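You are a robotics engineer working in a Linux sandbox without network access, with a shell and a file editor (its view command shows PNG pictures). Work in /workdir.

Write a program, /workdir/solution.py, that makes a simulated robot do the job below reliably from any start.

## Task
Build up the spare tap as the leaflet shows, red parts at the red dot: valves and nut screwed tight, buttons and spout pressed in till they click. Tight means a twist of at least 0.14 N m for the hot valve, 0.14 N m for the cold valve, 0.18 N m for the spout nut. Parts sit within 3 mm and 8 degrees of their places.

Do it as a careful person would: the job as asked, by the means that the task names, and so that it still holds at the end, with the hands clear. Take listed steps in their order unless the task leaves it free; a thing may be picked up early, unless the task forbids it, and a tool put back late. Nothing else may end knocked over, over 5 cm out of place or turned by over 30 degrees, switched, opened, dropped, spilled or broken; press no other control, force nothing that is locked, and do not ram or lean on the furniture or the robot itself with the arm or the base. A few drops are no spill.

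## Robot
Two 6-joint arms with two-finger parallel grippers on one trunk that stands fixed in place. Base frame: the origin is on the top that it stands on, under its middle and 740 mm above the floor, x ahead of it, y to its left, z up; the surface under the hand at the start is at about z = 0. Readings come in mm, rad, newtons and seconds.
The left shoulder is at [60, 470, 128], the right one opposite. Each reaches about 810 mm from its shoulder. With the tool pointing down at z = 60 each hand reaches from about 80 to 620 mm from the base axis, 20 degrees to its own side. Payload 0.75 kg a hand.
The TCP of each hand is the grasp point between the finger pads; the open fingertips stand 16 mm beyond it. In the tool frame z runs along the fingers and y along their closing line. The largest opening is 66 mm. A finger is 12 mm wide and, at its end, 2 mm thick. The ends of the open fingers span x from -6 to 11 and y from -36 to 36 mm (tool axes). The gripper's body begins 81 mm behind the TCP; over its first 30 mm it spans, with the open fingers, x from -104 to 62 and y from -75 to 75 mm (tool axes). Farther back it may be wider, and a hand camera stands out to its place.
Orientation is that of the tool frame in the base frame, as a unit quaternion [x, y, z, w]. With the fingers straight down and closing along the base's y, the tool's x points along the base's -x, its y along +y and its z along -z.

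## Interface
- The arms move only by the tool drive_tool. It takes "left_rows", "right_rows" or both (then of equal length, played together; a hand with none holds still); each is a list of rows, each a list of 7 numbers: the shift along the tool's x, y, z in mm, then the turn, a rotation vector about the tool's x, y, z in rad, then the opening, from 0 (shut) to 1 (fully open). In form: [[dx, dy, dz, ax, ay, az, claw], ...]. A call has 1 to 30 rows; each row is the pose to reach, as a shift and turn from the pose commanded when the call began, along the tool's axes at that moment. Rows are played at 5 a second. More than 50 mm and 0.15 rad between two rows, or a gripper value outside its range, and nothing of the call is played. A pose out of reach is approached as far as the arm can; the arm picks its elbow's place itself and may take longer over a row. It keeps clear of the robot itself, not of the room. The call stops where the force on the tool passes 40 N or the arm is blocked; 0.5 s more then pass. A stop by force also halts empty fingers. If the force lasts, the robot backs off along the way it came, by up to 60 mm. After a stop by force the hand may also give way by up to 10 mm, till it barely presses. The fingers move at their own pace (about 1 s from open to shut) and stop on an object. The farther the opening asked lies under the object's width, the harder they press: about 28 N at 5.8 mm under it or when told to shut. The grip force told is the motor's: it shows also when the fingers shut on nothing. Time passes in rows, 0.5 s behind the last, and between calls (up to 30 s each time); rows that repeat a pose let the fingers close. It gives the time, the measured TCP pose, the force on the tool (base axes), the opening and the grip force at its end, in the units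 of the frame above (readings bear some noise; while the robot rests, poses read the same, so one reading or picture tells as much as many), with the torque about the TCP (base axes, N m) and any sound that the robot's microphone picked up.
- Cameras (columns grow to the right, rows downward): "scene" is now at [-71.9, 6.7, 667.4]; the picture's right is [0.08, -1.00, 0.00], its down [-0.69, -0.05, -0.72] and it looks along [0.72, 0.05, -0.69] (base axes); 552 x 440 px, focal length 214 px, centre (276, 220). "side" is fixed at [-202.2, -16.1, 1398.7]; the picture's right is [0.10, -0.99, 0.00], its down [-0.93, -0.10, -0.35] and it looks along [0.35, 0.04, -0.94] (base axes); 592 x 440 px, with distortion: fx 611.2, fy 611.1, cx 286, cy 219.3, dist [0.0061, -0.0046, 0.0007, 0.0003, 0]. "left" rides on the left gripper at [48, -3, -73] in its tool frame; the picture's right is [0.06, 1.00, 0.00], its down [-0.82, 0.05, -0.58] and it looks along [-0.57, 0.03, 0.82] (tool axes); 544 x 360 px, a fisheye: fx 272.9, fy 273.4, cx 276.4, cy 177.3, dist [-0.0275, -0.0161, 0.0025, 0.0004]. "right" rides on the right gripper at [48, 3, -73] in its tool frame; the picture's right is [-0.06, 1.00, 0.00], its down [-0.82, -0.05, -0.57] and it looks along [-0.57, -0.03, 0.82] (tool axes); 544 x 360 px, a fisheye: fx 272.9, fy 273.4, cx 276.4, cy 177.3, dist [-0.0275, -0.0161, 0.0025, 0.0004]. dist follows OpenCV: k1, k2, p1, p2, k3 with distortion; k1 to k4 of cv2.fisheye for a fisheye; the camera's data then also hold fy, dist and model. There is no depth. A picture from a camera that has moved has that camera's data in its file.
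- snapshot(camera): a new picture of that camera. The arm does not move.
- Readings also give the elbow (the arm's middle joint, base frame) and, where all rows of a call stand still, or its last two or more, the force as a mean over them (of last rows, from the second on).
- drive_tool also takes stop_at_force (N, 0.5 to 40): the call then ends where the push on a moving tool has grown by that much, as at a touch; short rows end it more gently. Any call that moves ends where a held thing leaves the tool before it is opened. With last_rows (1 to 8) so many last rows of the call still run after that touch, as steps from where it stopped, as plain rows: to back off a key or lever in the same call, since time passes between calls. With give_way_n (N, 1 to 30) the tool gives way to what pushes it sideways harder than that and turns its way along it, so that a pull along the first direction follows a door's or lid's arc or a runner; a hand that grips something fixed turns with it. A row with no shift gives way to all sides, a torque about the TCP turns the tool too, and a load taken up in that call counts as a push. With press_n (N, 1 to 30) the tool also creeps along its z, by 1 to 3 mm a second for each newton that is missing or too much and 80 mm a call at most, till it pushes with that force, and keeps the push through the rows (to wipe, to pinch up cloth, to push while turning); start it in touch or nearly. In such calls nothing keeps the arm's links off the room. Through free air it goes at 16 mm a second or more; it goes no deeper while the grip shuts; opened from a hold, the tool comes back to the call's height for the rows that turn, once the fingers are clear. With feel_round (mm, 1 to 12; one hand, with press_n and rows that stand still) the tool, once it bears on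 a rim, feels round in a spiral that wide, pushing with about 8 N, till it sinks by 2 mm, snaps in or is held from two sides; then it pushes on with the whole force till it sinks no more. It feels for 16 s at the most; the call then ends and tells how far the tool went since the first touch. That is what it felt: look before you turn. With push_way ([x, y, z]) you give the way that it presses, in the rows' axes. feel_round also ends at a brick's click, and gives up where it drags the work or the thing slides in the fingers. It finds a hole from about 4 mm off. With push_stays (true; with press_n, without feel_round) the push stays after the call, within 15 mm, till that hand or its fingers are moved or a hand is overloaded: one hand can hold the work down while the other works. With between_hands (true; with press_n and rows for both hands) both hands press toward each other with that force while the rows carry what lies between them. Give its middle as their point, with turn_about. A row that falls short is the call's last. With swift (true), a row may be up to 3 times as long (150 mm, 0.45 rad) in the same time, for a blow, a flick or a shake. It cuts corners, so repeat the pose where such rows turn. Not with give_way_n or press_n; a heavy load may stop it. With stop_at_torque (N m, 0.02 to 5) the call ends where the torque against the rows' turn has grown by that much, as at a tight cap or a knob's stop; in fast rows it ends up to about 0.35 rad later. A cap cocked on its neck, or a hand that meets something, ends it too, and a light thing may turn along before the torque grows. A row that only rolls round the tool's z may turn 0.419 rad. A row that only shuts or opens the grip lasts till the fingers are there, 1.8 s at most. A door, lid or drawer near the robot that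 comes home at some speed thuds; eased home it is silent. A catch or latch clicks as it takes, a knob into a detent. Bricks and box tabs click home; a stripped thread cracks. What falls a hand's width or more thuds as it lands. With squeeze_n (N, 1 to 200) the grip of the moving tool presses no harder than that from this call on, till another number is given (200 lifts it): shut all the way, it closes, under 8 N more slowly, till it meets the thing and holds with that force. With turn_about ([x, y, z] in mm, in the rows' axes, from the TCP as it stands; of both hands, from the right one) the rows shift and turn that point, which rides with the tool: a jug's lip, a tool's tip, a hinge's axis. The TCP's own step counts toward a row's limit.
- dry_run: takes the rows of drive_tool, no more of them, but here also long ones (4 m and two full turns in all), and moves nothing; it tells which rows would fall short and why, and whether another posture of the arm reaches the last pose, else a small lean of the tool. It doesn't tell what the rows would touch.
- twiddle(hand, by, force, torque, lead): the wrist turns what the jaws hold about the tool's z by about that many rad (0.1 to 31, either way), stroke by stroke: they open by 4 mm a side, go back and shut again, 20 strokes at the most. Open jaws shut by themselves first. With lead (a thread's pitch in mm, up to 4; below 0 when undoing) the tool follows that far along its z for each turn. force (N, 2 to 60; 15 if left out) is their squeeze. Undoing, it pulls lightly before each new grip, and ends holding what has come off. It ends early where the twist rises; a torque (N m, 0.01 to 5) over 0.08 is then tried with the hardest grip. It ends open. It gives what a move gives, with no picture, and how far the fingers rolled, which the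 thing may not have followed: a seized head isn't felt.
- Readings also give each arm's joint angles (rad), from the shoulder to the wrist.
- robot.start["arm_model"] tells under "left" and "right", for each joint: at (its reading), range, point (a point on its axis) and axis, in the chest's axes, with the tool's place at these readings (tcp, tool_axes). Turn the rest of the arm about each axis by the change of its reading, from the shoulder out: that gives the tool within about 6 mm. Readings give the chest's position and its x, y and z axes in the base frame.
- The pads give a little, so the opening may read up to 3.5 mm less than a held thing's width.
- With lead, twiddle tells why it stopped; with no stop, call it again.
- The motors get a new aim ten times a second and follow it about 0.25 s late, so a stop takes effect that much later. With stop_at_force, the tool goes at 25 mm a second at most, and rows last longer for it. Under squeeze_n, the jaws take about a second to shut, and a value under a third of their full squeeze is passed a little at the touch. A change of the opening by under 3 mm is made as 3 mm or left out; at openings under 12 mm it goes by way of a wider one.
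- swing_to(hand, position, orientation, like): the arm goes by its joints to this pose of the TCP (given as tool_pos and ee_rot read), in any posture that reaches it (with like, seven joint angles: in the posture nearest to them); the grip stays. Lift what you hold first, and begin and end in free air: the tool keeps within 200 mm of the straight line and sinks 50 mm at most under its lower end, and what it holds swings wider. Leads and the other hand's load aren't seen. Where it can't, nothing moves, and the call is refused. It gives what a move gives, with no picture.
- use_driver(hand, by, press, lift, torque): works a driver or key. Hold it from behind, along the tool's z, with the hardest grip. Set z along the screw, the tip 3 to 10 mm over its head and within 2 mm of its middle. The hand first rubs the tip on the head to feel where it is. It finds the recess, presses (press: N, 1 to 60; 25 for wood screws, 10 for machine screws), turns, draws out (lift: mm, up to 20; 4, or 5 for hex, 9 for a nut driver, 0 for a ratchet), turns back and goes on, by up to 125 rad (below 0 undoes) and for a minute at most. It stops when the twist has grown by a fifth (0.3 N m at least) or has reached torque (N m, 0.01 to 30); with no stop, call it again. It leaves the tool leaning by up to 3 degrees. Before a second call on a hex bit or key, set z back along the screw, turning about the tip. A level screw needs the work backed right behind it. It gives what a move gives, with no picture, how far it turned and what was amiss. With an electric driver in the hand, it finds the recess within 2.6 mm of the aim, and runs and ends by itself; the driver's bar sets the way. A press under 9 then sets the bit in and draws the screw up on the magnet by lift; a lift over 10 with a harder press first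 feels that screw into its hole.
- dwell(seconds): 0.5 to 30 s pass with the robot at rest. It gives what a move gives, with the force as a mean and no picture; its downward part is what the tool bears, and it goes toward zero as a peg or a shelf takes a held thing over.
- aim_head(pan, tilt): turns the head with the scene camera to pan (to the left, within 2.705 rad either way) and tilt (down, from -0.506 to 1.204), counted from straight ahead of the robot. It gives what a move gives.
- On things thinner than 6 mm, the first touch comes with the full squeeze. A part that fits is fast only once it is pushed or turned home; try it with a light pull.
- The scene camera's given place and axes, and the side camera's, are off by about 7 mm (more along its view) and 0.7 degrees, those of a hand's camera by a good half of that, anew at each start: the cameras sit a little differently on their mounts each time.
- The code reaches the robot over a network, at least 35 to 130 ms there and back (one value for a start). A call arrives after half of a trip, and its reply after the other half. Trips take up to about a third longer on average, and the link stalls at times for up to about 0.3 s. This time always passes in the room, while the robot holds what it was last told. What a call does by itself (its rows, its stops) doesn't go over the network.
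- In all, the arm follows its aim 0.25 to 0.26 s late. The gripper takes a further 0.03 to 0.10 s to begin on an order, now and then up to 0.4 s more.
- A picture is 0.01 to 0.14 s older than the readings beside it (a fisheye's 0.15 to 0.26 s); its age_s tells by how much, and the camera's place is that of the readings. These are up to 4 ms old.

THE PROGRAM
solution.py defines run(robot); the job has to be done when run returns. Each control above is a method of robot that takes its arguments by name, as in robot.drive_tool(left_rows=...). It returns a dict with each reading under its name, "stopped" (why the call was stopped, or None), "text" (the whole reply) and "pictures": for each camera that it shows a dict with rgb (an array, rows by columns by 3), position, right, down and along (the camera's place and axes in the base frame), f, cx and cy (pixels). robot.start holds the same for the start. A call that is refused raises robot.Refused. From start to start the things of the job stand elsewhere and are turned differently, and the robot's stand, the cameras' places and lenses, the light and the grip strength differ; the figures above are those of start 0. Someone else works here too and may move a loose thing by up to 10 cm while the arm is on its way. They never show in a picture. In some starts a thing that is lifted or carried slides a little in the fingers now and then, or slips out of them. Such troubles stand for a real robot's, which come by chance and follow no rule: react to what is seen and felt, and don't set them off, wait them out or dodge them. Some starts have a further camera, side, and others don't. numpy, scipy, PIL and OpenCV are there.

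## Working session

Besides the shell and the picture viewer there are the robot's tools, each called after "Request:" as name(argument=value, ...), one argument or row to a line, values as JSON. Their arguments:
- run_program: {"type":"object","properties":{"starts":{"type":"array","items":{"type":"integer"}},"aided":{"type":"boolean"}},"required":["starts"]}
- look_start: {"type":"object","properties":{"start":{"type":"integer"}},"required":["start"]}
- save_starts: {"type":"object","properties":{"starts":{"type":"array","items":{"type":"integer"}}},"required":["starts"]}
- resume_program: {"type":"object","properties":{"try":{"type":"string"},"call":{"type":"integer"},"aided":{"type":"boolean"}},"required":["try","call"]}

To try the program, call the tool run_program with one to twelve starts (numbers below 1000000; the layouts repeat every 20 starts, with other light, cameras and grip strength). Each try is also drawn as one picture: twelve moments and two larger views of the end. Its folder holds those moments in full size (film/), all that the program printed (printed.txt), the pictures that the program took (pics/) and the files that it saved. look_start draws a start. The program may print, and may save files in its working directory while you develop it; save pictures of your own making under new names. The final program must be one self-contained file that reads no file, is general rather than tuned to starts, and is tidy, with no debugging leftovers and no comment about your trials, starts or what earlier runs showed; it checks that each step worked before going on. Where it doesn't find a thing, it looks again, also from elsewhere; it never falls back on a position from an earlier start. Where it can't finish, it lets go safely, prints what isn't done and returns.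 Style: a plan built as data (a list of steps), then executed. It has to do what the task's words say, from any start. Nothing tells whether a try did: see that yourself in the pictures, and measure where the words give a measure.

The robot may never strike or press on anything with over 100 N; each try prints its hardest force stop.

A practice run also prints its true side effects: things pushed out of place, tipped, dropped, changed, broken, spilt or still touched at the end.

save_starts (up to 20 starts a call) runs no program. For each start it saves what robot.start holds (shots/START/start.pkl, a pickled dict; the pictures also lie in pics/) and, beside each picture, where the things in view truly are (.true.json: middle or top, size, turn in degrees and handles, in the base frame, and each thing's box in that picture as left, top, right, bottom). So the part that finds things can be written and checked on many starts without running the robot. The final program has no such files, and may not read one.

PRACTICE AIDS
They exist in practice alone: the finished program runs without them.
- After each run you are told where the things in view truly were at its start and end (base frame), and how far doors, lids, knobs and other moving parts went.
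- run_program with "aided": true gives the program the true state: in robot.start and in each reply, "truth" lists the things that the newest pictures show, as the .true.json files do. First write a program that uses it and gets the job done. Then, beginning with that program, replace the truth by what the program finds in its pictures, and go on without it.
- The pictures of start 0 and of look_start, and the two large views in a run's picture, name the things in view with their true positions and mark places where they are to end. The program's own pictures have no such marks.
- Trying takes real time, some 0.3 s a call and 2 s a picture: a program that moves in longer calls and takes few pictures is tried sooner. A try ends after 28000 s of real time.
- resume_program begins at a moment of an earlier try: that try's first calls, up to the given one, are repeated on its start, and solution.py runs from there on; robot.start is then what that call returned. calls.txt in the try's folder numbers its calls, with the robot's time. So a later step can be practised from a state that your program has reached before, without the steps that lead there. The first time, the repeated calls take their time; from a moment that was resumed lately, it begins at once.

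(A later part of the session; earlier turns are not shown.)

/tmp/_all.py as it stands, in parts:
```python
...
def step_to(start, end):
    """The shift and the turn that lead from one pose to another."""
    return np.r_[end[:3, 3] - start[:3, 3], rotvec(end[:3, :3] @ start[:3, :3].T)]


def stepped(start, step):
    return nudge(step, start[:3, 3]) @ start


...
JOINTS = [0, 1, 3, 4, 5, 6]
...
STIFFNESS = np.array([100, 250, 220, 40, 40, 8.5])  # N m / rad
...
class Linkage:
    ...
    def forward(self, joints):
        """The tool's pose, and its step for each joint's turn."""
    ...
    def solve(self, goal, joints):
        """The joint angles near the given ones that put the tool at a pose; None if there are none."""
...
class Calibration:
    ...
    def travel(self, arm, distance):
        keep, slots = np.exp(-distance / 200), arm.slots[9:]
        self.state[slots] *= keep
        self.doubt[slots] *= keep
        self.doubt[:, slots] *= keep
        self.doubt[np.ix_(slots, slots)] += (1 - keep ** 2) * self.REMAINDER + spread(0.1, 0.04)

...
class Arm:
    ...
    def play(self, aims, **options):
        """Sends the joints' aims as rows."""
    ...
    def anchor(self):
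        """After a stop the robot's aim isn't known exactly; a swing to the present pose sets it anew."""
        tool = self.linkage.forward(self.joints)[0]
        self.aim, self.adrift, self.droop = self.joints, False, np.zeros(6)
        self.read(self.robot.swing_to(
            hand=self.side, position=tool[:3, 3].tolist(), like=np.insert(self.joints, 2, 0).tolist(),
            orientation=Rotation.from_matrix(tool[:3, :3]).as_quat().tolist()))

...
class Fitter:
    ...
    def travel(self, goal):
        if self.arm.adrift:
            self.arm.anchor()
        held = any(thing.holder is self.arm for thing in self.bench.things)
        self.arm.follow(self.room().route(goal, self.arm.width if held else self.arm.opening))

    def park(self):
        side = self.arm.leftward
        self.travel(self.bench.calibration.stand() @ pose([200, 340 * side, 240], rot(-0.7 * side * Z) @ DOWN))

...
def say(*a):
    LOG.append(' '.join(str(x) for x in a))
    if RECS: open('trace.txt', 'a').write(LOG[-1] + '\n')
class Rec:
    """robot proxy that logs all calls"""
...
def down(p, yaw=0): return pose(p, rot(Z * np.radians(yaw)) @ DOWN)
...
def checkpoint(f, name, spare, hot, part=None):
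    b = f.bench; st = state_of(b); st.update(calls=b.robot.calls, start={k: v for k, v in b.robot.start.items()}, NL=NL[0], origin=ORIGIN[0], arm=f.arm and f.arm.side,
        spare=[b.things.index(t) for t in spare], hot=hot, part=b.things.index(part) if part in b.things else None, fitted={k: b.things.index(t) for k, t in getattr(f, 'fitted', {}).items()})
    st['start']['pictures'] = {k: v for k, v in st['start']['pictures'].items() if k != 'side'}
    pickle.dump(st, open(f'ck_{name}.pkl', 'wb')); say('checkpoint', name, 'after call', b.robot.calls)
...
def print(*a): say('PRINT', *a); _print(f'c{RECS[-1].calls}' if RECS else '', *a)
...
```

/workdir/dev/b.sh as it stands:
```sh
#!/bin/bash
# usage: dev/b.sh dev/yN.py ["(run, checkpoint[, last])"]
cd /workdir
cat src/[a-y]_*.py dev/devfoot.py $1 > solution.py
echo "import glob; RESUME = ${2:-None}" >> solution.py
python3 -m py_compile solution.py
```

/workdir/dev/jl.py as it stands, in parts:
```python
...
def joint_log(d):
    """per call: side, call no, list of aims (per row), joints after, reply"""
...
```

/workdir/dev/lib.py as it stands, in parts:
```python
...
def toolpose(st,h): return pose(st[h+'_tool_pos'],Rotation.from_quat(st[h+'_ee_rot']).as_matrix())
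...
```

```bash
cd /workdir && grep -h mean runs/051_start0/trace.txt runs/051_start1/trace.txt | sed 's/  */ /g'
```

```text
fast14 mean [ 0. -19. -7. -0.3 0.6 -0.2 -0.5 -0.2 -10.6 0.4 0.5 0.2] sd [1.3 3.4 2.9 1.3 2.3 2.2 0.6 0.6 1.8 0.6 0.7 0.6]
fast28 mean [ 0.3 -18.2 -3.1 0.9 -0.1 -0.3 0.4 -0.1 -8.9 0.8 0.6 0.2] sd [1.3 2. 2.9 0.6 3.1 1.7 0.5 0.5 1.4 0.8 0.6 0.4]
slow28 mean [ -0.2 -17.2 -7.1 0.9 0.3 -0.6 -0.4 -0.6 -9.5 0.1 -0.2 -0.4] sd [1.1 2.2 5.2 0.7 2.8 1.2 0.8 0.6 1.1 1.1 1.3 0.8]
side mean [ 0.1 -18.9 -9.6 -1.1 -4.9 -1.4 -1.5 -1.6 -11.3 0.1 0. 0.8] sd [1.1 1.5 1.6 1.2 2.2 1.6 0.4 0.6 0.6 0.7 0.7 0.6]
sideslow mean [ -0.9 -17.9 -13.8 -2.4 -2.1 -2.8 -2.5 -1.5 -11.9 0. -0.2 0.7] sd [0.6 3. 3.6 1.7 2.5 1.7 0.6 0.4 0.8 0.6 1. 0.6]
fast14 mean [ 0.4 -15.7 -7.8 -0.1 0.1 0.5 -1.1 -2.5 -7.9 0.2 0.4 -0.2] sd [1.3 2.5 3. 1.6 2.7 2.5 0.2 0.9 1. 0.7 0.7 1. ]
fast28 mean [ 0.9 -15.7 -8.5 0.7 0.7 2.1 -1. -2.8 -8.1 0.1 0.2 -0.3] sd [1.2 2.3 2. 0.6 1.8 2.4 0.4 0.6 1.2 0.8 0.9 0.5]
slow28 mean [ -0.3 -17.4 -5.4 0.2 0.1 0.2 -1. -1.9 -7.9 0.1 0.1 -0.6] sd [2.1 1.9 2.1 1.1 1.4 1.6 0.7 0.7 0.6 0.4 0.8 0.3]
side mean [ 0.4 -16.1 -8.7 -1.1 -2.7 -0.6 -1.7 -3.4 -8.5 0.2 0.4 1.1] sd [1.7 1.9 2.4 3.1 3. 2.3 0.4 0.4 0.3 0.4 0.4 0.6]
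sideslow mean [ -1. -16.2 -10.7 -0.8 -1.8 -1.5 -2.2 -3.5 -8.9 0.1 -0. 1.1] sd [1. 1. 1.9 0.9 1.4 2.4 0.6 0.3 0.6 0.6 0.5 0.4]
fast14 mean [ -0.2 -20.4 -8.9 0.2 1.1 0.5 -0.7 -0.9 -11.9 0.5 0.7 -0.1] sd [2.1 2.6 4.9 1.1 3.2 3.4 1. 0.8 1.3 1.2 1.4 1.1]
fast28 mean [ -0.1 -16.8 -4.9 2.1 1. 0.3 0.3 -0.7 -9.1 0.6 1. 0.3] sd [1.2 3.3 6.4 1. 3. 2.2 0.4 1.1 1.8 1.3 1.4 0.6]
slow28 mean [ -0.7 -19.5 -6.5 1.4 1.7 0.2 -0.4 -0.4 -10.7 0.2 0.5 -0.3] sd [1.9 2.8 4.8 1.5 3.2 1.4 0.8 0.8 1.9 0.5 1.3 0.6]
side mean [ 0.4 -18.3 -10. 0.4 -1.3 0.4 -1. -1.6 -11.1 0.1 0.2 1.2] sd [2.5 2.1 4.9 1.6 1.7 2.1 0.7 1.1 0.9 0.6 0.7 0.4]
sideslow mean [ -0.5 -18.2 -13.6 -3.3 0.8 0.2 -2.1 -1.4 -12.2 0.2 -0. 0.9] sd [1.2 2.2 4. 1.6 1.9 1.7 0.8 0.8 0.9 0.4 0.7 0.4]
fast14 mean [ 1.4 -18.4 -5.5 0.8 0.9 2.4 -0.3 -2.2 -8.4 0.6 0.6 -0.3] sd [3.7 3.8 3.3 1.3 1.8 3.3 1.3 0.9 1.3 0.9 1. 0.6]
fast28 mean [ -1.2 -15.3 -7. 0.7 0.7 -1.2 -1.2 -2.3 -7.8 -0.2 -0.7 -0.7] sd [2. 1.5 3.3 1.1 2.7 1.3 0.6 0.6 1. 0.4 0.4 0.4]
slow28 mean [ 0.8 -17.5 -5.3 1.4 2. 1.4 -0.1 -2. -8. 0.6 0.6 -0.1] sd [2.6 2.7 3.9 1.4 2.2 1.5 0.7 1.1 1. 0.9 1.4 0.4]
side mean [ 0.2 -16.1 -8. -2.6 -4.3 -0.6 -2.1 -3.5 -8.4 0.2 0.4 0.6] sd [2.3 2.7 4.3 2.5 4.3 2.1 0.7 0.9 0.9 0.7 0.8 0.5]
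sideslow mean [ -0.5 -16.2 -12.4 -1. -0.6 -1.4 -1.9 -4. -9.5 0.3 0.4 1.1] sd [1.1 1.4 2.4 1.9 3.3 2.2 0.5 0.6 0.7 0.5 0.4 0.5]
```

```bash
cd /workdir/dev && export OMP_NUM_THREADS=1 OPENBLAS_NUM_THREADS=1 && cat > jl5.py <<'EOF'
from jl import *
J=joint_log('/workdir/runs/051_start1')
for e in J:
    if 27<=e['n']<=42:
        s=e['side']; r=e['r']; T,R=e['L'].forward(e['joints']); q=np.array(r[s+'_joint angles'])[JOINTS]
        tau=-np.r_[np.array(r[s+'_ft_force'])/1000,r[s+'_ft_torque']]@R
        print(e['n'],r[s+'_joint angles'],'lag',1000*(e['aims'][-1]-q),'tau/K',1000*tau/STIFFNESS, r['left_tool_pos'], r['left_joint angles'][1:4])
print(J[5]['r'])
EOF
python3 jl5.py
```

```text
 27 [0.97, 0.354, 0.0, 1.307, -0.009, 1.504, 0.438] lag [  2.2 -20.2  -9.1   4.3   3.8   2. ] tau/K [-2.1 -0.6  0.8 -2.4  6.6 -0. ] [199.9, 339.4, 239.2] [-0.552, 0.0, 2.042]
 28 [0.977, 0.346, 0.0, 1.297, -0.009, 1.51, 0.438] lag [ -2.5 -23.   -3.6   1.   -0.9   1.8] tau/K [-3.3 -0.5  1.8 -2.1  9.4  1.1] [199.9, 339.4, 239.2] [-0.552, 0.0, 2.042]
 29 [0.972, 0.342, 0.0, 1.316, -0.007, 1.499, 0.438] lag [  0.9 -21.5 -11.6  -0.4   4.   -0. ] tau/K [-2.2 -1.7 -0.9 -1.1  2.3  4.6] [199.9, 339.4, 239.2] [-0.552, 0.0, 2.042]
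 30 [0.962, 0.349, 0.0, 1.304, -0.002, 1.504, 0.435] lag [  0.4 -21.2  -6.8   1.5   2.2   0.9] tau/K [ 1.6 -1.9 -3.2  3.6 -7.7  1.1] [199.9, 339.4, 239.2] [-0.552, 0.0, 2.042]
 31 [0.979, 0.342, 0.0, 1.304, 0.002, 1.515, 0.442] lag [ -1.8 -19.9   3.2   0.6  -4.2  -1.3] tau/K [0.6 0.8 2.4 2.2 8.3 1. ] [199.9, 339.4, 239.2] [-0.552, 0.0, 2.042]
 32 [0.979, 0.347, 0.0, 1.309, -0.01, 1.501, 0.431] lag [ -1.4 -16.9  -8.6   1.9   4.9   0. ] tau/K [ 2.5 -0.5 -1.   2.2 -1.1 -1.2] [199.9, 339.4, 239.1] [-0.552, 0.0, 2.042]
 33 [0.97, 0.347, 0.0, 1.304, -0.007, 1.504, 0.436] lag [-0.4 -7.8  3.2  4.8  2.4  4.2] tau/K [0.6 1.8 2.1 0.4 3.8 0. ] [199.9, 339.4, 239.1] [-0.552, 0.0, 2.042]
 34 [0.974, 0.351, 0.0, 1.316, 0.005, 1.513, 0.438] lag [ 4.5 -6.5 -6.   3.2  5.6  6.6] tau/K [-1.5  2.2 -0.  -1.  -6.6  2.3] [199.9, 339.4, 239.1] [-0.552, 0.0, 2.042]
 35 [0.958, 0.347, 0.0, 1.318, 0.002, 1.508, 0.433] lag [ 6.9 -3.  -6.2  3.1  5.5  7.8] tau/K [ 0.6  3.2  2.   1.5 -2.9  2.2] [199.9, 339.4, 239.1] [-0.552, 0.0, 2.042]
 36 [0.974, 0.342, 0.0, 1.3, -0.003, 1.503, 0.44] lag [ 4.3 -5.9  0.6  5.5  4.6  4.3] tau/K [-1.1  2.9  3.6 -0.5  8.   4.7] [199.9, 339.4, 239.1] [-0.552, 0.0, 2.042]
 37 [0.97, 0.346, 0.0, 1.306, -0.002, 1.508, 0.428] lag [ 5.2 -7.7 -0.2  2.4  3.5  3.5] tau/K [-1.1  2.2  1.8 -1.4  1.1  0. ] [199.9, 339.4, 239.1] [-0.552, 0.0, 2.042]
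 38 [0.977, 0.342, 0.0, 1.302, -0.016, 1.511, 0.435] lag [ 1.2 -4.6  2.1  7.   3.2  2.4] tau/K [-0.5  1.5  2.  -0.3  4.5  1.1] [199.9, 339.4, 239.1] [-0.552, 0.0, 2.042]
 39 [0.972, 0.346, 0.0, 1.312, -0.002, 1.511, 0.429] lag [ 2.  -9.3  7.2  4.7  1.   2.5] tau/K [ 1.4  2.   2.2  1.9  3.6 -2.4] [199.9, 339.4, 239.1] [-0.552, 0.0, 2.042]
 40 [0.983, 0.349, 0.0, 1.316, 0.002, 1.511, 0.436] lag [ 1.9 -6.5 -0.6  1.2  5.2  4.7] tau/K [-1.4  1.7  1.  -1.3 -0.1 -1.2] [199.9, 339.4, 239.1] [-0.552, 0.0, 2.042]
 41 [0.979, 0.346, 0.0, 1.302, 0.007, 1.497, 0.436] lag [ 0.8 -8.9  0.7  1.1  4.9  1.7] tau/K [0.7 2.3 1.7 1.1 1.  2.4] [199.9, 339.4, 239.1] [-0.552, 0.0, 2.042]
 42 [0.974, 0.339, 0.0, 1.319, 0.002, 1.501, 0.438] lag [ 1.7 -6.3 -5.9 -0.   8.4  3.5] tau/K [-1.2  0.7  0.7 -1.9  1.4 -1.1] [199.9, 339.4, 239.1] [-0.552, 0.0, 2.042]
 {'stopped': None, 't': 24.8, 'left_tool_pos': [199.9, 339.3, 239.3], 'left_ee_rot': [0.344, 0.939, 0.001, -0.002], 'left_ft_force': [0.1, -1.4, 1.8], 'left_ft_torque': [0.01, 0.04, 0.02], 'left_grip_width': 65.9, 'left_gripper_force': 0.1, 'left_joint angles': [0.75, -0.552, 0.0, 2.042, 0.0, 1.658, 0.045], 'left_elbow': [-18.0, 542.9, 415.1], 'right_tool_pos': [313.7, -92.4, 164.9], 'right_ee_rot': [-0.265, 0.964, -0.003, -0.007], 'right_ft_force': [1.8, 0.7, 0.6], 'right_ft_torque': [-0.07, 0.04, -0.01], 'right_grip_width': 65.9, 'right_gripper_force': 0.0, 'right_joint angles': [0.976, 0.351, 0.0, 1.3, 0.007, 1.506, 0.438], 'right_elbow': [149.0, -337.9, 389.2], "right joints allow a turn about the tool's z of": [2.618, -3.491], 'chest position': [0.1, 0.2, 128.0], 'chest axes': [[1.0, 0.0, 0.0], [0.0, 1.0, 0.0], [0.0, 0.0, 1.0]], 'head pan, tilt': [0.049, 0.881], 'truth': [{'name': 'valve jumper', 'centre': [223.0, 140.0, 42.0], 'size': [18.0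, 18.0, 35.0], 'yaw': -90.0, 'tilt': 0, 'foot_top_z': [24.0, 59.0]}, {'name': 'fibre washer', 'centre': [223.0, 80.0, 35.0], 'size': [29.0, 29.0, 2.0], 'yaw': -90.0, 'tilt': 0, 'foot_top_z': [34.0, 37.0]}, {'name': 'valve shroud', 'centre': [368.0, 145.0, 41.0], 'size': [38.0, 38.0, 34.0], 'yaw': -90.0, 'tilt': 0, 'foot_top_z': [24.0, 58.0]}, {'name': 'cross head', 'centre': [338.0, 240.0, 33.0], 'size': [59.0, 59.0, 18.0], 'yaw': -110.0, 'tilt': 0, 'foot_top_z': [24.0, 42.0]}, {'name': 'valve jumper', 'centre': [223.0, -180.0, 42.0], 'size': [18.0, 18.0, 35.0], 'yaw': -90.0, 'tilt': 0, 'foot_top_z': [24.0, 59.0]}, {'name': 'fibre washer', 'centre': [223.0, -120.0, 35.0], 'size': [29.0, 29.0, 2.0], 'yaw': -90.0, 'tilt': 0, 'foot_top_z': [34.0, 37.0]}, {'name': 'valve shroud', 'centre': [368.0, -185.0, 41.0], 'size': [38.0, 38.0, 34.0], 'yaw': -90.0, 'tilt': 0, 'foot_top_z': [24.0, 58.0]}, {'name': 'cross head', 'centre': [338.0, -280.0, 33.0], 'size': [59.0, 59.0, 18.0], 'yaw': -70.0, 'tilt': 0, 'foot_top_z': [24.0, 42.0]}, {'name': 'spout seal', 'centre': [223.0, 15.0, 36.0], 'size': [25.0, 25.0, 4.0], 'yaw': -90.0, 'tilt': 0, 'foot_top_z': [34.0, 38.0]}, {'name': 'hot valve', 'centre': [298.0, 155.0, 60.0], 'size': [29.0, 29.0, 70.0], 'yaw': -90.0, 'tilt': 0, 'foot_top_z': [25.0, 95.0]}, {'name': 'index button', 'centre': [253.0, 225.0, 30.0], 'size': [18.0, 18.0, 12.0], 'yaw': -90.0, 'tilt': 0, 'foot_top_z': [24.0, 36.0]}, {'name': 'cold valve', 'centre': [298.0, -195.0, 60.0], 'size': [29.0, 29.0, 70.0], 'yaw': -90.0, 'tilt': 0, 'foot_top_z': [25.0, 95.0]}, {'name': 'index button', 'centre': [253.0, -265.0, 30.0], 'size': [18.0, 18.0, 12.0], 'yaw': -90.0, 'tilt': 0, 'foot_top_z': [24.0, 36.0]}, {'name': 'spout nut', 'centre': [223.0, -55.0, 33.0], 'size': [36.0, 36.0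, 18.0], 'yaw': -90.0, 'tilt': 0, 'foot_top_z': [24.0, 42.0]}, {'name': 'swan neck spout', 'centre': [425.0, -205.0, 117.0], 'size': [21.0, 132.0, 190.0], 'yaw': 180.0, 'tilt': 3, 'foot_top_z': [18.0, 215.0]}, {'name': 'mixer body', 'centre': [350.0, -20.0, 56.0], 'size': [197.0, 91.0, 64.0], 'yaw': -90.0, 'tilt': 0, 'foot_top_z': [24.0, 88.0]}], 'wall': 2.1543309688568115}
```

```bash
cd /workdir && cat > dev/x21.py <<'EOF'
def experiment(robot):
    f = Fitter(Rec(robot)); b = f.bench; rng = np.random.default_rng(0); out = []
    checkpoint(f, 0, [], 1)
    H = np.array([0.003, 0.012, 0.010, 0.004, 0.005, 0.004])
    a = b.arms['right']; o = b.arms['left']
    o.anchor(); a.anchor(); f.arm = o; f.park(); f.arm = a
    f.travel(down([10, -75, 190], 30)); base = a.aim.copy(); W = np.array([1, 1, -1, 1, 1, 1])
    def rep(name):
        r = b.robot.log[-1][2]; q = np.array(r['right_joint angles'])[JOINTS]
        say(name, 'q', 1000 * (a.joints - base), 'lag', 1000 * (a.aim - a.joints), 'pose', step_to(a.linkage.forward(a.aim)[0], a.linkage.forward(a.joints)[0]) * [1, 1, 1, 1e3, 1e3, 1e3], 'F', a.force)
    a.play([base + s * H * W for s in [-3, -3, -1.5, 0, 1, 1]]); rep('side')
    for k in range(8): a.play([a.aim] * 3); rep('zero')
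    for k in range(16): a.play([a.aim + 0.001 * W] * 2); rep('one')
    for k in range(12): a.play([a.aim + 0.004 * W] * 2); rep('four')
    for k in range(8): a.play([a.aim + 0.004 * W * s for s in np.linspace(0.1, 1, 12)]); rep('fourslow')
    for k in range(8): a.play([a.aim + 0.004 * W] * 1); rep('foursingle')
    for k in range(16): a.play([a.aim - 0.002 * W] * 2); rep('back')
EOF
dev/b.sh dev/x21.py
```

```text
(no output)
```

Request:
run_program(
  starts=[1],
  aided=true,
)

```text
start 1: the program ran to its end; ended at 92 s after 73 calls; force stops 0; side effects: none; picture: runs/052_start1/film.png
truly, at the start (base frame, mm): valve jumper middle [223.0, 140.0, 42.0], turned -90.0 degrees; fibre washer middle [223.0, 80.0, 35.0], turned -90.0 degrees; valve shroud middle [368.0, 145.0, 41.0], turned -90.0 degrees; cross head middle [338.0, 240.0, 33.0], turned -110.0 degrees; valve jumper middle [223.0, -180.0, 42.0], turned -90.0 degrees; fibre washer middle [223.0, -120.0, 35.0], turned -90.0 degrees; valve shroud middle [368.0, -185.0, 41.0], turned -90.0 degrees; cross head middle [338.0, -280.0, 33.0], turned -70.0 degrees; spout seal middle [223.0, 15.0, 36.0], turned -90.0 degrees; hot valve middle [298.0, 155.0, 60.0], turned -90.0 degrees; index button middle [253.0, 225.0, 30.0], turned -90.0 degrees; cold valve middle [298.0, -195.0, 60.0], turned -90.0 degrees; index button middle [253.0, -265.0, 30.0], turned -90.0 degrees; spout nut middle [223.0, -55.0, 33.0], turned -90.0 degrees; swan neck spout middle [425.0, -205.0, 117.0], turned 180.0 degrees; mixer body middle [350.0, -20.0, 56.0], turned -90.0 degrees
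truly, at the end (base frame, mm): valve jumper middle [223.0, 140.0, 42.0], turned -90.0 degrees; fibre washer middle [223.0, 80.0, 35.0], turned -90.0 degrees; valve shroud middle [368.0, 145.0, 41.0], turned -90.0 degrees; cross head middle [338.0, 240.0, 33.0], turned -110.0 degrees; valve jumper middle [223.0, -180.0, 42.0], turned -90.0 degrees; fibre washer middle [223.0, -120.0, 35.0], turned -90.0 degrees; valve shroud middle [368.0, -185.0, 41.0], turned -90.0 degrees; cross head middle [338.0, -280.0, 33.0], turned -70.0 degrees; spout seal middle [223.0, 15.0, 36.0], turned -90.0 degrees; hot valve middle [298.0, 155.0, 60.0], turned -90.0 degrees; index button middle [253.0, 225.0, 30.0], turned -90.0 degrees; cold valve middle [298.0, -195.0, 60.0], turned -90.0 degrees; index button middle [253.0, -265.0, 30.0], turned -90.0 degrees; spout nut middle [223.0, -55.0, 33.0], turned -90.0 degrees; swan neck spout middle [425.0, -205.0, 117.0], turned 180.0 degrees; mixer body middle [350.0, -20.0, 56.0], turned -90.0 degrees
c73 wall 58 cpu 3
```

```bash
cd /workdir && grep -h lag runs/052_start1/trace.txt | sed 's/  */ /g; s/\[ /[/g'
```

```text
side q [-1. 16.5 9.4 2.9 -2. -3.1] lag [4. -4.5 -19.4 1.1 7. 7.1] pose [0.7 -2.6 -7.8 -14.6 8.6 3. ] F [-2.3 -3.2 -1.5]
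zero q [-1. 16.5 9.4 2.9 -2. -3.1] lag [4. -4.5 -19.4 1.1 7. 7.1] pose [0.7 -2.6 -7.8 -14.6 8.6 3. ] F [-2. -3. -0.3]
zero q [-1. 16.5 9.4 2.9 -2. -3.1] lag [4. -4.5 -19.4 1.1 7. 7.1] pose [0.7 -2.6 -7.8 -14.6 8.6 3. ] F [-1.9 -2.7 -0.8]
zero q [-1. 16.5 9.4 2.9 -2. -3.1] lag [4. -4.5 -19.4 1.1 7. 7.1] pose [0.7 -2.6 -7.8 -14.6 8.6 3. ] F [-2.1 -2.9 -1.8]
zero q [-1. 16.5 9.4 2.9 -2. -3.1] lag [4. -4.5 -19.4 1.1 7. 7.1] pose [0.7 -2.6 -7.8 -14.6 8.6 3. ] F [-2.9 -3.2 -1.7]
zero q [-1. 16.5 9.4 2.9 -2. -3.1] lag [4. -4.5 -19.4 1.1 7. 7.1] pose [0.7 -2.6 -7.8 -14.6 8.6 3. ] F [-2.5 -3.6 -1.8]
zero q [-1. 16.5 9.4 2.9 -2. -3.1] lag [4. -4.5 -19.4 1.1 7. 7.1] pose [0.7 -2.6 -7.8 -14.6 8.6 3. ] F [-2. -4.1 -0.9]
zero q [-1. 16.5 9.4 2.9 -2. -3.1] lag [4. -4.5 -19.4 1.1 7. 7.1] pose [0.7 -2.6 -7.8 -14.6 8.6 3. ] F [-2.6 -3. -2.1]
zero q [-1. 16.5 9.4 2.9 -2. -3.1] lag [4. -4.5 -19.4 1.1 7. 7.1] pose [0.7 -2.6 -7.8 -14.6 8.6 3. ] F [-1.8 -2.9 -2.1]
one q [-1.7 15.5 10.9 4.4 -3.8 -1.7] lag [5.7 -2.5 -21.9 0.6 9.8 6.7] pose [1.2 -3. -7.7 -12.4 7.7 1. ] F [-1.9 -3.5 -1.5]
one q [1.1 17.8 8.4 4.5 -3.6 1. ] lag [3.9 -3.8 -20.4 1.5 10.6 5. ] pose [1. -2.2 -7.8 -12.1 6.4 0.9] F [-1.9 -2.1 -1.4]
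one q [2. 24.2 -0.9 5.3 6.5 0.1] lag [4. -9.2 -12.1 1.7 1.5 6.9] pose [1.2 -2.1 -7.8 -17.3 9.7 2.8] F [-2.3 -2.8 -1.9]
one q [2.8 22.8 1.6 6.8 4.1 1. ] lag [4.2 -6.8 -15.6 1.2 4.9 7. ] pose [1.1 -2.2 -7.7 -15.1 8.8 2.7] F [-2.2 -4.3 -1.8]
one q [4.2 23. 1.2 6.9 4.2 2.4] lag [3.8 -6. -16.2 2.1 5.8 6.6] pose [1.1 -2.3 -7.6 -14.8 7.4 2.6] F [-0.1 -1.8 0.8]
one q [4.2 23. 1.2 6.9 4.2 2.4] lag [4.8 -5. -17.2 3.1 6.8 7.6] pose [1.6 -2.7 -7.4 -14.5 6.1 2.6] F [-1.1 -1.4 0.6]
one q [6.3 22.9 1.1 6.9 4.5 4.5] lag [3.7 -3.9 -18.1 4.1 7.5 6.5] pose [1.3 -2.6 -7.2 -14.2 4.7 2.5] F [0.6 -0.5 0.5]
one q [6.7 27.6 -2.3 15. 9.4 5.4] lag [4.3 -7.6 -15.7 -3. 3.6 6.6] pose [0.3 -2. -8.1 -14.6 13.5 2.4] F [-1. -3.2 -1.7]
one q [6.7 27.6 -2. 15. 9.1 5.4] lag [5.3 -6.6 -17. -2. 4.9 7.6] pose [0.8 -2.4 -8.1 -14.3 12.1 2.3] F [-1. -2.7 -1.7]
one q [6.7 27.6 -2. 15. 9.1 5.4] lag [6.3 -5.6 -18. -1. 5.9 8.6] pose [1.3 -2.8 -7.9 -14. 10.7 2.3] F [-1.8 -3.2 -1.5]
one q [11. 27.1 -0.9 15.1 8.4 9.7] lag [3. -4.1 -20.1 -0.1 7.6 5.3] pose [0.1 -2.2 -7.8 -13.7 9.3 2.2] F [-0.9 -3.6 -2. ]
one q [11. 27.1 -0.9 15.1 8.4 9.7] lag [4. -3.1 -21.1 0.9 8.6 6.3] pose [0.7 -2.6 -7.7 -13.4 7.9 2.1] F [-2. -2.6 -0.9]
one q [11.1 27.5 -1.4 15.1 8.6 9.8] lag [4.9 -2.5 -21.6 1.9 9.4 7.2] pose [1.2 -2.9 -7.5 -13.1 6.5 2. ] F [-2.8 -3.3 -1.8]
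one q [11.4 30.2 -2.3 16.4 8.2 12.2] lag [5.6 -4.2 -21.7 1.6 10.8 5.8] pose [1.6 -2.7 -8.4 -13.3 7.1 -0. ] F [-3. -3.7 -1.4]
one q [11.8 35.7 -9.5 23.2 14.7 10.6] lag [6.2 -8.7 -15.5 -4.2 5.3 8.4] pose [1.1 -2. -8.5 -13.2 14. 2.4] F [-2.1 -3. -1.3]
one q [13.5 37.7 -11. 22. 12.6 14.7] lag [5.5 -9.7 -15. -2. 8.4 5.3] pose [1.6 -1.4 -8.9 -12.4 10.7 -0.2] F [-1. -2.7 -1.1]
four q [21.4 43.9 -16.1 21.7 19.8 22.6] lag [1.6 -11.9 -13.9 2.3 5.2 1.4] pose [0.7 -1.1 -9.6 -18.5 9.3 -0.4] F [-2. -2.1 -1.2]
four q [22.7 43.4 -15.3 23.3 18.1 24. ] lag [4.3 -7.4 -18.7 4.7 10.9 4. ] pose [2.1 -2.1 -9. -15.2 4.4 -0.8] F [-1.8 -3.9 -1.3]
four q [25.9 45.6 -20.5 31.8 24.4 27.9] lag [5.1 -5.6 -17.5 0.2 8.6 4.1] pose [1.5 -2.1 -7.7 -12.1 7.6 -1.3] F [-2.5 -2.5 -0.4]
four q [28. 51.5 -26.3 34.1 35.6 29.8] lag [7. -7.5 -15.7 1.9 1.4 6.2] pose [2. -3.5 -8. -19.2 10.2 -1. ] F [-1.1 -3.1 -0.4]
four q [34.3 52.1 -26.5 34.4 35.1 36.1] lag [4.7 -4.1 -19.5 5.6 5.9 3.9] pose [1.7 -3.4 -7.6 -17.7 4.8 -1.4] F [-1.8 -3.3 -1.2]
four q [34.7 55.2 -31.7 42.9 40.3 37.4] lag [8.3 -3.2 -18.3 1.1 4.7 6.6] pose [2.3 -3.9 -6.8 -14.5 8.1 -1.9] F [-1.8 -3.8 -1.7]
four q [42.4 54.7 -29.5 43.3 38.4 45. ] lag [4.6 1.3 -24.5 4.7 10.6 3. ] pose [1.4 -3.6 -6.6 -12.9 2.7 -2.4] F [-1.4 -3.4 -0.4]
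four q [45.7 62.3 -34.7 50.3 43. 49. ] lag [5.3 -2.3 -23.3 1.7 10. 3. ] pose [1.3 -3.1 -7.9 -14. 6.9 -2.8] F [-2. -2.4 -1.6]
four q [51.6 74.4 -50.3 54.8 56.3 55.7] lag [3.4 -10.4 -11.7 1.2 0.7 0.3] pose [0.9 -1.9 -8.1 -18.9 10. -3.2] F [-1.8 -4.1 -2.1]
four q [59. 74.9 -50.7 53.7 57.2 61. ] lag [0. -6.9 -15.3 6.3 3.8 -1. ] pose [0.3 -1.9 -7.6 -19.1 4.1 -1.7] F [-1.1 -2.6 -0.8]
four q [59. 76. -51.9 60.8 58.8 61.7] lag [4. -4. -18.1 3.2 6.2 2.3] pose [1.3 -2.7 -7.2 -15.1 5.5 -2.3] F [-1.1 -2. -0.4]
four q [65.1 86.4 -63.9 65.5 70.1 68.2] lag [1.9 -10.4 -10.1 2.5 -1.1 -0.2] pose [0.5 -1.8 -7.7 -19.9 8.8 -2.1] F [-2.4 -3.6 -1.1]
fourslow q [70.2 86.9 -62.7 64.5 69.3 75.6] lag [0.8 -6.9 -15.3 7.5 3.7 -3.6] pose [0.8 -2.2 -7.7 -20.1 2.8 -5.1] F [-0.5 -1.9 0.1]
fourslow q [71.7 92.2 -67.4 71.9 75.7 79.4] lag [3.3 -8.2 -14.6 4.1 1.3 -3.4] pose [1.1 -2.6 -8. -21.1 7.2 -7. ] F [-2.6 -3.2 -1.3]
fourslow q [73.8 91.2 -64.9 79. 75.7 78.2] lag [5.2 -3.2 -21.1 1. 5.3 1.8] pose [1. -3.4 -7.5 -16.7 8.7 -3.9] F [-1. -1.4 -0.1]
fourslow q [78.7 96.6 -69.1 85.2 76.9 83.2] lag [4.3 -4.6 -20.9 -1.2 8.1 0.8] pose [0.6 -2.4 -8.1 -14.5 9.8 -4.1] F [-1.4 -3.7 -1.6]
fourslow q [82.3 99.6 -73.3 85.5 77.7 87.4] lag [4.7 -3.6 -20.7 2.5 11.3 0.6] pose [1.7 -2.3 -7.8 -12.5 4.4 -5.3] F [-1. -3.5 -0.5]
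fourslow q [86.8 108.8 -84.9 89.1 91.2 92.5] lag [4.2 -8.8 -13.1 2.9 1.8 -0.5] pose [1.6 -2.3 -7.8 -19. 7.2 -5. ] F [-1.4 -3.3 -0.8]
fourslow q [90.6 111.5 -84.8 93.7 92.2 94.8] lag [4.4 -7.5 -17.2 2.3 4.8 1.2] pose [1.4 -2.5 -8.4 -18.4 7.7 -3.8] F [-2.1 -4.3 -1.8]
fourslow q [96.7 114.4 -91.9 94.1 98.9 95.1] lag [2.3 -6.4 -14.1 5.9 2.1 4.9] pose [1.1 -2.5 -7. -18.4 3.9 2. ] F [-1.2 -1.2 -1.9]
foursingle q [97.2 114.2 -91.3 102.8 98.4 96.6] lag [5.8 -2.2 -18.7 1.2 6.6 7.4] pose [1.7 -2.9 -6.4 -12.1 6.1 0.8] F [-0.6 -1.5 0.2]
foursingle q [102.6 117.4 -90.8 103.6 102.7 101.5] lag [4.4 -1.4 -23.2 4.4 6.3 6.5] pose [1.2 -3.7 -7.3 -17.3 5.2 1.1] F [-1.6 -4. -1.1]
foursingle q [104.6 119.7 -92.4 112.5 104.3 104.5] lag [6.4 0.3 -25.6 -0.5 8.7 7.5] pose [1.2 -3.7 -7.1 -13.4 8.7 0. ] F [-1.8 -3.4 -1.3]
foursingle q [112.6 124.1 -95.4 112.1 103.6 112.4] lag [2.4 -0.1 -26.6 3.9 13.4 3.6] pose [0.7 -2.6 -7.8 -13. 3. -0.6] F [-2. -3.8 -1.5]
foursingle q [115.5 128.8 -100.8 115.9 115. 118.3] lag [3.5 -0.8 -25.2 4.1 6. 1.7] pose [0.7 -3.9 -7.5 -19.4 5.8 -2.8] F [-1.9 -4. -1.9]
foursingle q [120. 136.2 -111.2 122.4 120.2 121.7] lag [3. -4.2 -18.8 1.6 4.8 2.3] pose [0.5 -2.6 -7.3 -16.6 7.1 -1.4] F [-2.2 -3.8 -1.6]
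foursingle q [122.9 138.9 -114.2 128.8 122.6 127.4] lag [4.1 -2.9 -19.8 -0.8 6.4 0.6] pose [0.6 -2.5 -6.9 -14.1 8.3 -4.3] F [-2.2 -3.6 -2.6]
foursingle q [126.7 140.8 -112.9 129.5 121.8 131.1] lag [4.3 -0.8 -25.1 2.5 11.2 0.9] pose [1.2 -2.9 -7.6 -14.1 4.5 -5. ] F [-1.4 -4.1 -1.5]
back q [126.8 141.1 -113.5 129.5 122.1 131.2] lag [2.2 -3.1 -22.5 0.5 8.9 -1.2] pose [0.1 -2.2 -7.8 -15.3 7.1 -4.5] F [-2.4 -4.7 -1.7]
back q [126.8 141.1 -113.5 129.5 122.1 131.2] lag [0.2 -5.1 -20.5 -1.5 6.9 -3.2] pose [-1.1 -1.6 -8.1 -16.5 9.7 -4.1] F [-1.4 -3.6 -1.2]
back q [124.7 142.3 -119. 129.1 123.8 129.4] lag [0.3 -8.3 -13. -3.1 3.2 -3.4] pose [-0.9 -0.8 -7.4 -15.3 10.8 -3.9] F [-1.2 -4.1 -1.5]
back q [123. 141.2 -117.6 128.9 123.7 127.7] lag [0. -9.2 -12.4 -4.9 1.3 -3.7] pose [-1.5 -0.8 -7.6 -16.5 13.4 -3.5] F [-2.1 -2.1 -1.8]
back q [122.9 141.1 -117.1 123.1 123.7 126.8] lag [-1.9 -11.1 -10.9 -1.1 -0.7 -4.8] pose [-1.6 -0.7 -8. -20.4 11.1 -2.7] F [-1. -2.7 -0.6]
back q [123. 141.1 -117.2 123. 123.8 125. ] lag [-4. -13.1 -8.8 -3. -2.8 -5. ] pose [-2.7 -0.1 -8.3 -21.4 13.6 -0.4] F [0.7 -0.9 -0.1]
back q [120.5 141.8 -119. 121.2 123.8 122.4] lag [-3.5 -15.8 -5. -3.2 -4.8 -4.4] pose [-2.4 0.2 -8.5 -22. 14.3 0. ] F [-1.4 -4. -1. ]
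back q [118.9 142.2 -119.6 119.1 117.2 120.6] lag [-3.9 -18.2 -2.4 -3.1 -0.2 -4.6] pose [-1.8 1.7 -9. -17.7 12. -0.4] F [0.7 0.2 0.3]
back q [115.4 141.4 -117.9 115.8 116.7 116.7] lag [-2.4 -19.4 -2.1 -1.8 -1.7 -2.7] pose [-1.1 1.1 -9.5 -20.2 12.2 0.1] F [0. -2.1 -1.3]
back q [113.9 142. -119.1 112.7 117.6 114.9] lag [-2.9 -22. 1.1 -0.7 -4.6 -2.9] pose [-1. 1.3 -9.7 -22.7 12.3 0.6] F [0.8 1. 0.5]
back q [110.2 140.9 -117.3 113.6 115.9 111.1] lag [-1.2 -22.9 1.3 -3.6 -4.9 -1.1] pose [-0.7 1.2 -10. -21.9 15.4 0.9] F [-0.2 1.3 0.1]
back q [109. 143.6 -115. 111.8 109.6 109.1] lag [-2. -27.6 1. -3.8 -0.6 -1.1] pose [-0.7 2.4 -12.4 -22.5 16.1 1.2] F [1.6 3. 1.4]
back q [106.4 143.2 -113.5 111.5 109. 106.4] lag [-1.4 -29.2 1.5 -5.5 -2. -0.4] pose [-0.7 2.3 -12.9 -23.6 18.7 1.6] F [1.8 2.6 0.2]
back q [102.6 143. -113.7 111. 109.6 102.6] lag [0.4 -31. 3.7 -7. -4.6 1.4] pose [-0.2 2.1 -13.1 -24.6 21.3 2. ] F [1.2 3.1 0.8]
back q [102.4 142.7 -106.5 105.1 103. 101. ] lag [-1.4 -32.7 -1.5 -3.1 -0. 1. ] pose [-0.2 2.2 -15.5 -28.5 19. 2.6] F [2.1 4.4 1.8]
back q [99.7 140.9 -104.2 104.7 99.9 98.1] lag [-0.7 -32.9 -1.8 -4.7 1.1 1.9] pose [-0.2 2.3 -15.6 -27.1 20.3 2.8] F [2.4 4.5 1.4]
```

```bash
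cd /workdir/dev && export OMP_NUM_THREADS=1 OPENBLAS_NUM_THREADS=1 && cat > jl5.py <<'EOF'
from jl import *
J=joint_log('/workdir/runs/052_start1'); E=[e for e in J if e['n']>=13]; q0=None
for e in E:
    s=e['side']; r=e['r']; q=np.array(r[s+'_joint angles'])[JOINTS]
    if q0 is None: q0=q; a0=e['aims'][-1]; T0=toolpose(r,s)
    print(e['n'],'aim',round(1000*(e['aims'][-1]-a0)[0]),'q',np.round((q-q0)/0.001534).astype(int),'told',step_to(T0,toolpose(r,s))*[1,1,1,1e3,1e3,1e3],'told-fk',step_to(e['L'].forward(q)[0],toolpose(r,s))*[1,1,1,1e3,1e3,1e3])
print(E[0]['L'].forward(q0)[1].round(2))
EOF
python3 jl5.py | sed 's/  */ /g; s/\[ /[/g' | head -34;  python3 jl5.py | tail -6
```

```text
 13 aim 0 q [0 0 0 0 0 0] told [0. 0. 0. 0. 0. 0.] told-fk [-0.3 -0.2 0.4 -1. -0.6 -0.1]
 14 aim 1 q [0 0 0 0 0 0] told [0. 0. 0. 1.9 0.5 -1.9] told-fk [-0.3 -0.2 0.4 0.9 -0.1 -2.1]
 15 aim 2 q [3 1 -1 0 0 3] told [-0.7 1.2 -0.3 1.9 0.5 -1.9] told-fk [0.3 -0.4 0.4 1. -0.1 -2.1]
 16 aim 3 q [3 5 -7 0 6 3] told [-1.1 1.7 -0.4 -3.5 5.2 -0. ] told-fk [0.1 -0.4 -0.1 -0.3 1.9 -0.2]
 17 aim 4 q [3 5 -7 1 6 3] told [-1.7 2. -0.5 -1.6 5.8 -0. ] told-fk [-0.2 -0.3 -0.2 0.5 0.8 -0.3]
 18 aim 5 q [5 5 -7 1 6 5] told [-2.2 2.4 -0.5 -1.6 5.8 -0. ] told-fk [0.1 -0.4 -0.2 0.5 0.8 -0.3]
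 19 aim 6 q [5 5 -7 1 6 5] told [-2.2 2.4 -0.5 -1.6 5.8 -0. ] told-fk [0.1 -0.4 -0.2 0.5 0.8 -0.3]
 20 aim 7 q [6 5 -7 1 6 6] told [-3. 2.9 -0.4 -1.6 5.8 -0. ] told-fk [0. -0.4 -0.1 0.5 0.8 -0.3]
 21 aim 8 q [6 7 -7 7 7 6] told [-4.5 3.9 -1.5 -2.3 15.9 -0.1] told-fk [0.1 -0.3 0.1 -1.1 0.7 -0.9]
 22 aim 9 q [6 7 -7 7 7 6] told [-4.5 3.9 -1.6 -2.3 15.9 -0.1] told-fk [0.1 -0.3 0. -1.1 0.7 -0.9]
 23 aim 10 q [6 7 -7 7 7 6] told [-4.5 3.9 -1.6 -2.3 15.9 -0.1] told-fk [0.1 -0.3 0. -1.1 0.7 -0.9]
 24 aim 11 q [9 7 -7 7 7 9] told [-6.2 4.9 -1.7 -2.3 15.9 -0.1] told-fk [0.3 -0.5 -0.1 -0.9 0.8 -0.9]
 25 aim 12 q [9 7 -7 7 7 9] told [-6.2 4.9 -1.7 -2.3 15.9 -0.1] told-fk [0.3 -0.5 -0.1 -0.9 0.8 -0.9]
 26 aim 13 q [9 7 -7 7 7 9] told [-6.2 5. -1.7 -2.3 15.9 -0.1] told-fk [0.3 -0.4 -0.1 -0.9 0.8 -0.9]
 27 aim 14 q [9 9 -8 7 7 10] told [-6.3 5.6 -2.7 -2.9 17.9 -2. ] told-fk [-0.2 -0.4 0.1 0.2 1.6 -0.8]
 28 aim 15 q [9 12 -13 12 12 10] told [-7.3 6.8 -3. -3.1 26.1 0.4] told-fk [-0.1 -0.2 0. 0.4 1.3 1.1]
 29 aim 16 q [10 15 -15 12 12 12] told [-7.3 7.8 -3.5 -2.6 24.2 -2. ] told-fk [0.2 -0.4 0.4 1.8 -1.2 -1.3]
 30 aim 20 q [15 17 -18 12 15 17] told [-10.3 9.7 -4.8 -9.9 28.4 -2. ] told-fk [-0.1 -0.2 -0.7 -2. 1. -0.4]
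 31 aim 24 q [16 17 -18 13 15 18] told [-11. 10.3 -4.8 -8. 28.9 -2. ] told-fk [0.3 -0.3 -0.7 -1. -0.1 -0.5]
 32 aim 28 q [18 20 -22 18 20 21] told [-13.7 11.9 -4.2 -6.3 37.7 -2.1] told-fk [-0.2 -0.3 -0.4 0.4 0.7 -0.2]
 33 aim 32 q [20 23 -24 20 26 23] told [-15.3 12. -5.1 -14.8 45.8 -1.6] told-fk [0. -0.2 0.4 1.5 -0.7 1. ]
 34 aim 36 q [24 23 -24 21 26 26] told [-17.7 13.7 -5.3 -14.8 45.8 -1.6] told-fk [0.7 -0.3 -0.2 -0.2 -1.7 -1.1]
 35 aim 40 q [24 25 -27 25 29 26] told [-19.2 14.8 -5.1 -13. 54.5 -1.6] told-fk [0.3 -0. -0.2 0.4 -0.4 -1.9]
 36 aim 44 q [29 26 -27 27 29 32] told [-22.3 16.6 -5.5 -13. 54.5 -1.6] told-fk [0.2 -0.2 0.3 1.6 -2.9 0. ]
 37 aim 48 q [31 29 -29 31 29 34] told [-24.5 18.6 -7.4 -15.7 64.2 -1.7] told-fk [-0. -0.2 0. -2. -0.7 -0.4]
 38 aim 52 q [35 37 -39 32 38 38] told [-27. 21.3 -8.2 -22.2 72.7 -1.7] told-fk [-0.1 -0.1 -0.1 0.1 2. -1.1]
 39 aim 56 q [40 37 -40 33 38 43] told [-29.8 22.8 -8.3 -24.1 72.2 0.3] told-fk [0.1 -0.5 -0.5 -3.1 0.5 0.8]
 40 aim 60 q [40 38 -40 38 40 43] told [-31. 23.5 -8.4 -21.9 79. 0.2] told-fk [0.2 -0.3 0.2 -1. -0.7 0.1]
 41 aim 64 q [43 46 -48 39 48 48] told [-33.9 25.9 -9.5 -28.4 87.7 0.7] told-fk [-0.7 0.1 0.3 0.8 1.5 1.9]
 42 aim 68 q [47 46 -48 40 48 51] told [-35.8 26.9 -10.1 -30.4 87.1 -1.7] told-fk [0.1 -0.4 0.1 -0.8 -1.2 -0.6]
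 43 aim 72 q [48 49 -50 45 51 53] told [-37.7 27.9 -11. -33.1 96.8 -3.2] told-fk [-0. -0. -0. -0.8 -0.9 -0.9]
 44 aim 76 q [49 50 -51 50 53 53] told [-40. 28.6 -11.1 -30.8 103.6 0.6] told-fk [-0.3 -0.4 0.1 0.8 -1.5 0.1]
 45 aim 80 q [52 52 -53 53 52 57] told [-42.6 31. -12.3 -30.5 110. 1.1] told-fk [-0.5 -0.3 -0.4 -1.6 1.2 0.4]
 46 aim 84 q [55 55 -55 54 53 59] told [-43.7 32.5 -12.5 -30.4 109.9 0.6] told-fk [0.2 -0.2 0.4 0.5 -1.9 -0.5]
 [[-375.4   44.  -103.8 -164.7 -112.5    0.1]
 [ 255.4   64.5 -152.2  112.3 -165.    -0. ]
 [   0.  -454.  -296.7    0.6    2.9   -0. ]
 [   0.    -0.8   -0.8    0.6   -0.8   -0. ]
 [   0.     0.6    0.6    0.8    0.6   -0. ]
 [   1.     0.     0.     0.1    0.    -1. ]]
```

```bash
cd /workdir && cat > dev/x22.py <<'EOF'
def experiment(robot):
    f = Fitter(Rec(robot)); b = f.bench; rng = np.random.default_rng(0); out = []
    checkpoint(f, 0, [], 1)
    H = np.array([0.006, 0.012, 0.012, 0.006, 0.008, 0.006])
    a = b.arms['right']; o = b.arms['left']
    o.anchor(); a.anchor(); f.arm = o; f.park(); f.arm = a
    f.travel(down([10, -75, 190], 30)); base = a.aim.copy(); W = np.array([1, 1, -1, 1, 1, 1]); T0 = a.linkage.forward(base)[0]
    def go(name, step):
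        T = stepped(T0, np.array(step, float)); t = a.linkage.solve(T, base)
        a.play([t + s * H * W for s in [-4, -4, -2, 0, 0]])
        r = b.robot.log[-1][2]; q = np.array(r['right_joint angles'])[JOINTS]
        out.append((name, T, t, q, r['right_tool_pos'], r['right_ee_rot']))
        say(name, 'aim', T[:3, 3].round(2).tolist(), 'q', np.round((q - out[0][3]) / 0.001534).astype(int), 'pos', np.array(r['right_tool_pos']) - out[0][4])
    for k in range(8): go('same', np.zeros(6))
    for k in range(14): go('x', np.eye(6)[0] * 0.25 * k)
    for k in range(10): go('z', np.eye(6)[2] * 0.25 * k)
    for k in range(14): go('ry', np.eye(6)[4] * 0.0015 * k)
    for k in range(3): go('same', np.zeros(6))
    pickle.dump(out, open('out.pkl', 'wb'))
EOF
dev/b.sh dev/x22.py
```

```text
(no output)
```

Request:
run_program(
  starts=[1],
)

```text
start 1: the program ran to its end; ended at 86 s after 53 calls; force stops 0; side effects: none; picture: runs/053_start1/film.png
truly, at the start (base frame, mm): valve jumper middle [223.0, 140.0, 42.0], turned -90.0 degrees; fibre washer middle [223.0, 80.0, 35.0], turned -90.0 degrees; valve shroud middle [368.0, 145.0, 41.0], turned -90.0 degrees; cross head middle [338.0, 240.0, 33.0], turned -110.0 degrees; valve jumper middle [223.0, -180.0, 42.0], turned -90.0 degrees; fibre washer middle [223.0, -120.0, 35.0], turned -90.0 degrees; valve shroud middle [368.0, -185.0, 41.0], turned -90.0 degrees; cross head middle [338.0, -280.0, 33.0], turned -70.0 degrees; spout seal middle [223.0, 15.0, 36.0], turned -90.0 degrees; hot valve middle [298.0, 155.0, 60.0], turned -90.0 degrees; index button middle [253.0, 225.0, 30.0], turned -90.0 degrees; cold valve middle [298.0, -195.0, 60.0], turned -90.0 degrees; index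 button middle [253.0, -265.0, 30.0], turned -90.0 degrees; spout nut middle [223.0, -55.0, 33.0], turned -90.0 degrees; swan neck spout middle [425.0, -205.0, 117.0], turned 180.0 degrees; mixer body middle [350.0, -20.0, 56.0], turned -90.0 degrees
truly, at the end (base frame, mm): valve jumper middle [223.0, 140.0, 42.0], turned -90.0 degrees; fibre washer middle [223.0, 80.0, 35.0], turned -90.0 degrees; valve shroud middle [368.0, 145.0, 41.0], turned -90.0 degrees; cross head middle [338.0, 240.0, 33.0], turned -110.0 degrees; valve jumper middle [223.0, -180.0, 42.0], turned -90.0 degrees; fibre washer middle [223.0, -120.0, 35.0], turned -90.0 degrees; valve shroud middle [368.0, -185.0, 41.0], turned -90.0 degrees; cross head middle [338.0, -280.0, 33.0], turned -70.0 degrees; spout seal middle [223.0, 15.0, 36.0], turned -90.0 degrees; hot valve middle [298.0, 155.0, 60.0], turned -90.0 degrees; index button middle [253.0, 225.0, 30.0], turned -90.0 degrees; cold valve middle [298.0, -195.0, 60.0], turned -90.0 degrees; index button middle [253.0, -265.0, 30.0], turned -90.0 degrees; spout nut middle [223.0, -55.0, 33.0], turned -90.0 degrees; swan neck spout middle [425.0, -205.0, 117.0], turned 180.0 degrees; mixer body middle [350.0, -20.0, 56.0], turned -90.0 degrees
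c53 wall 53 cpu 3
```

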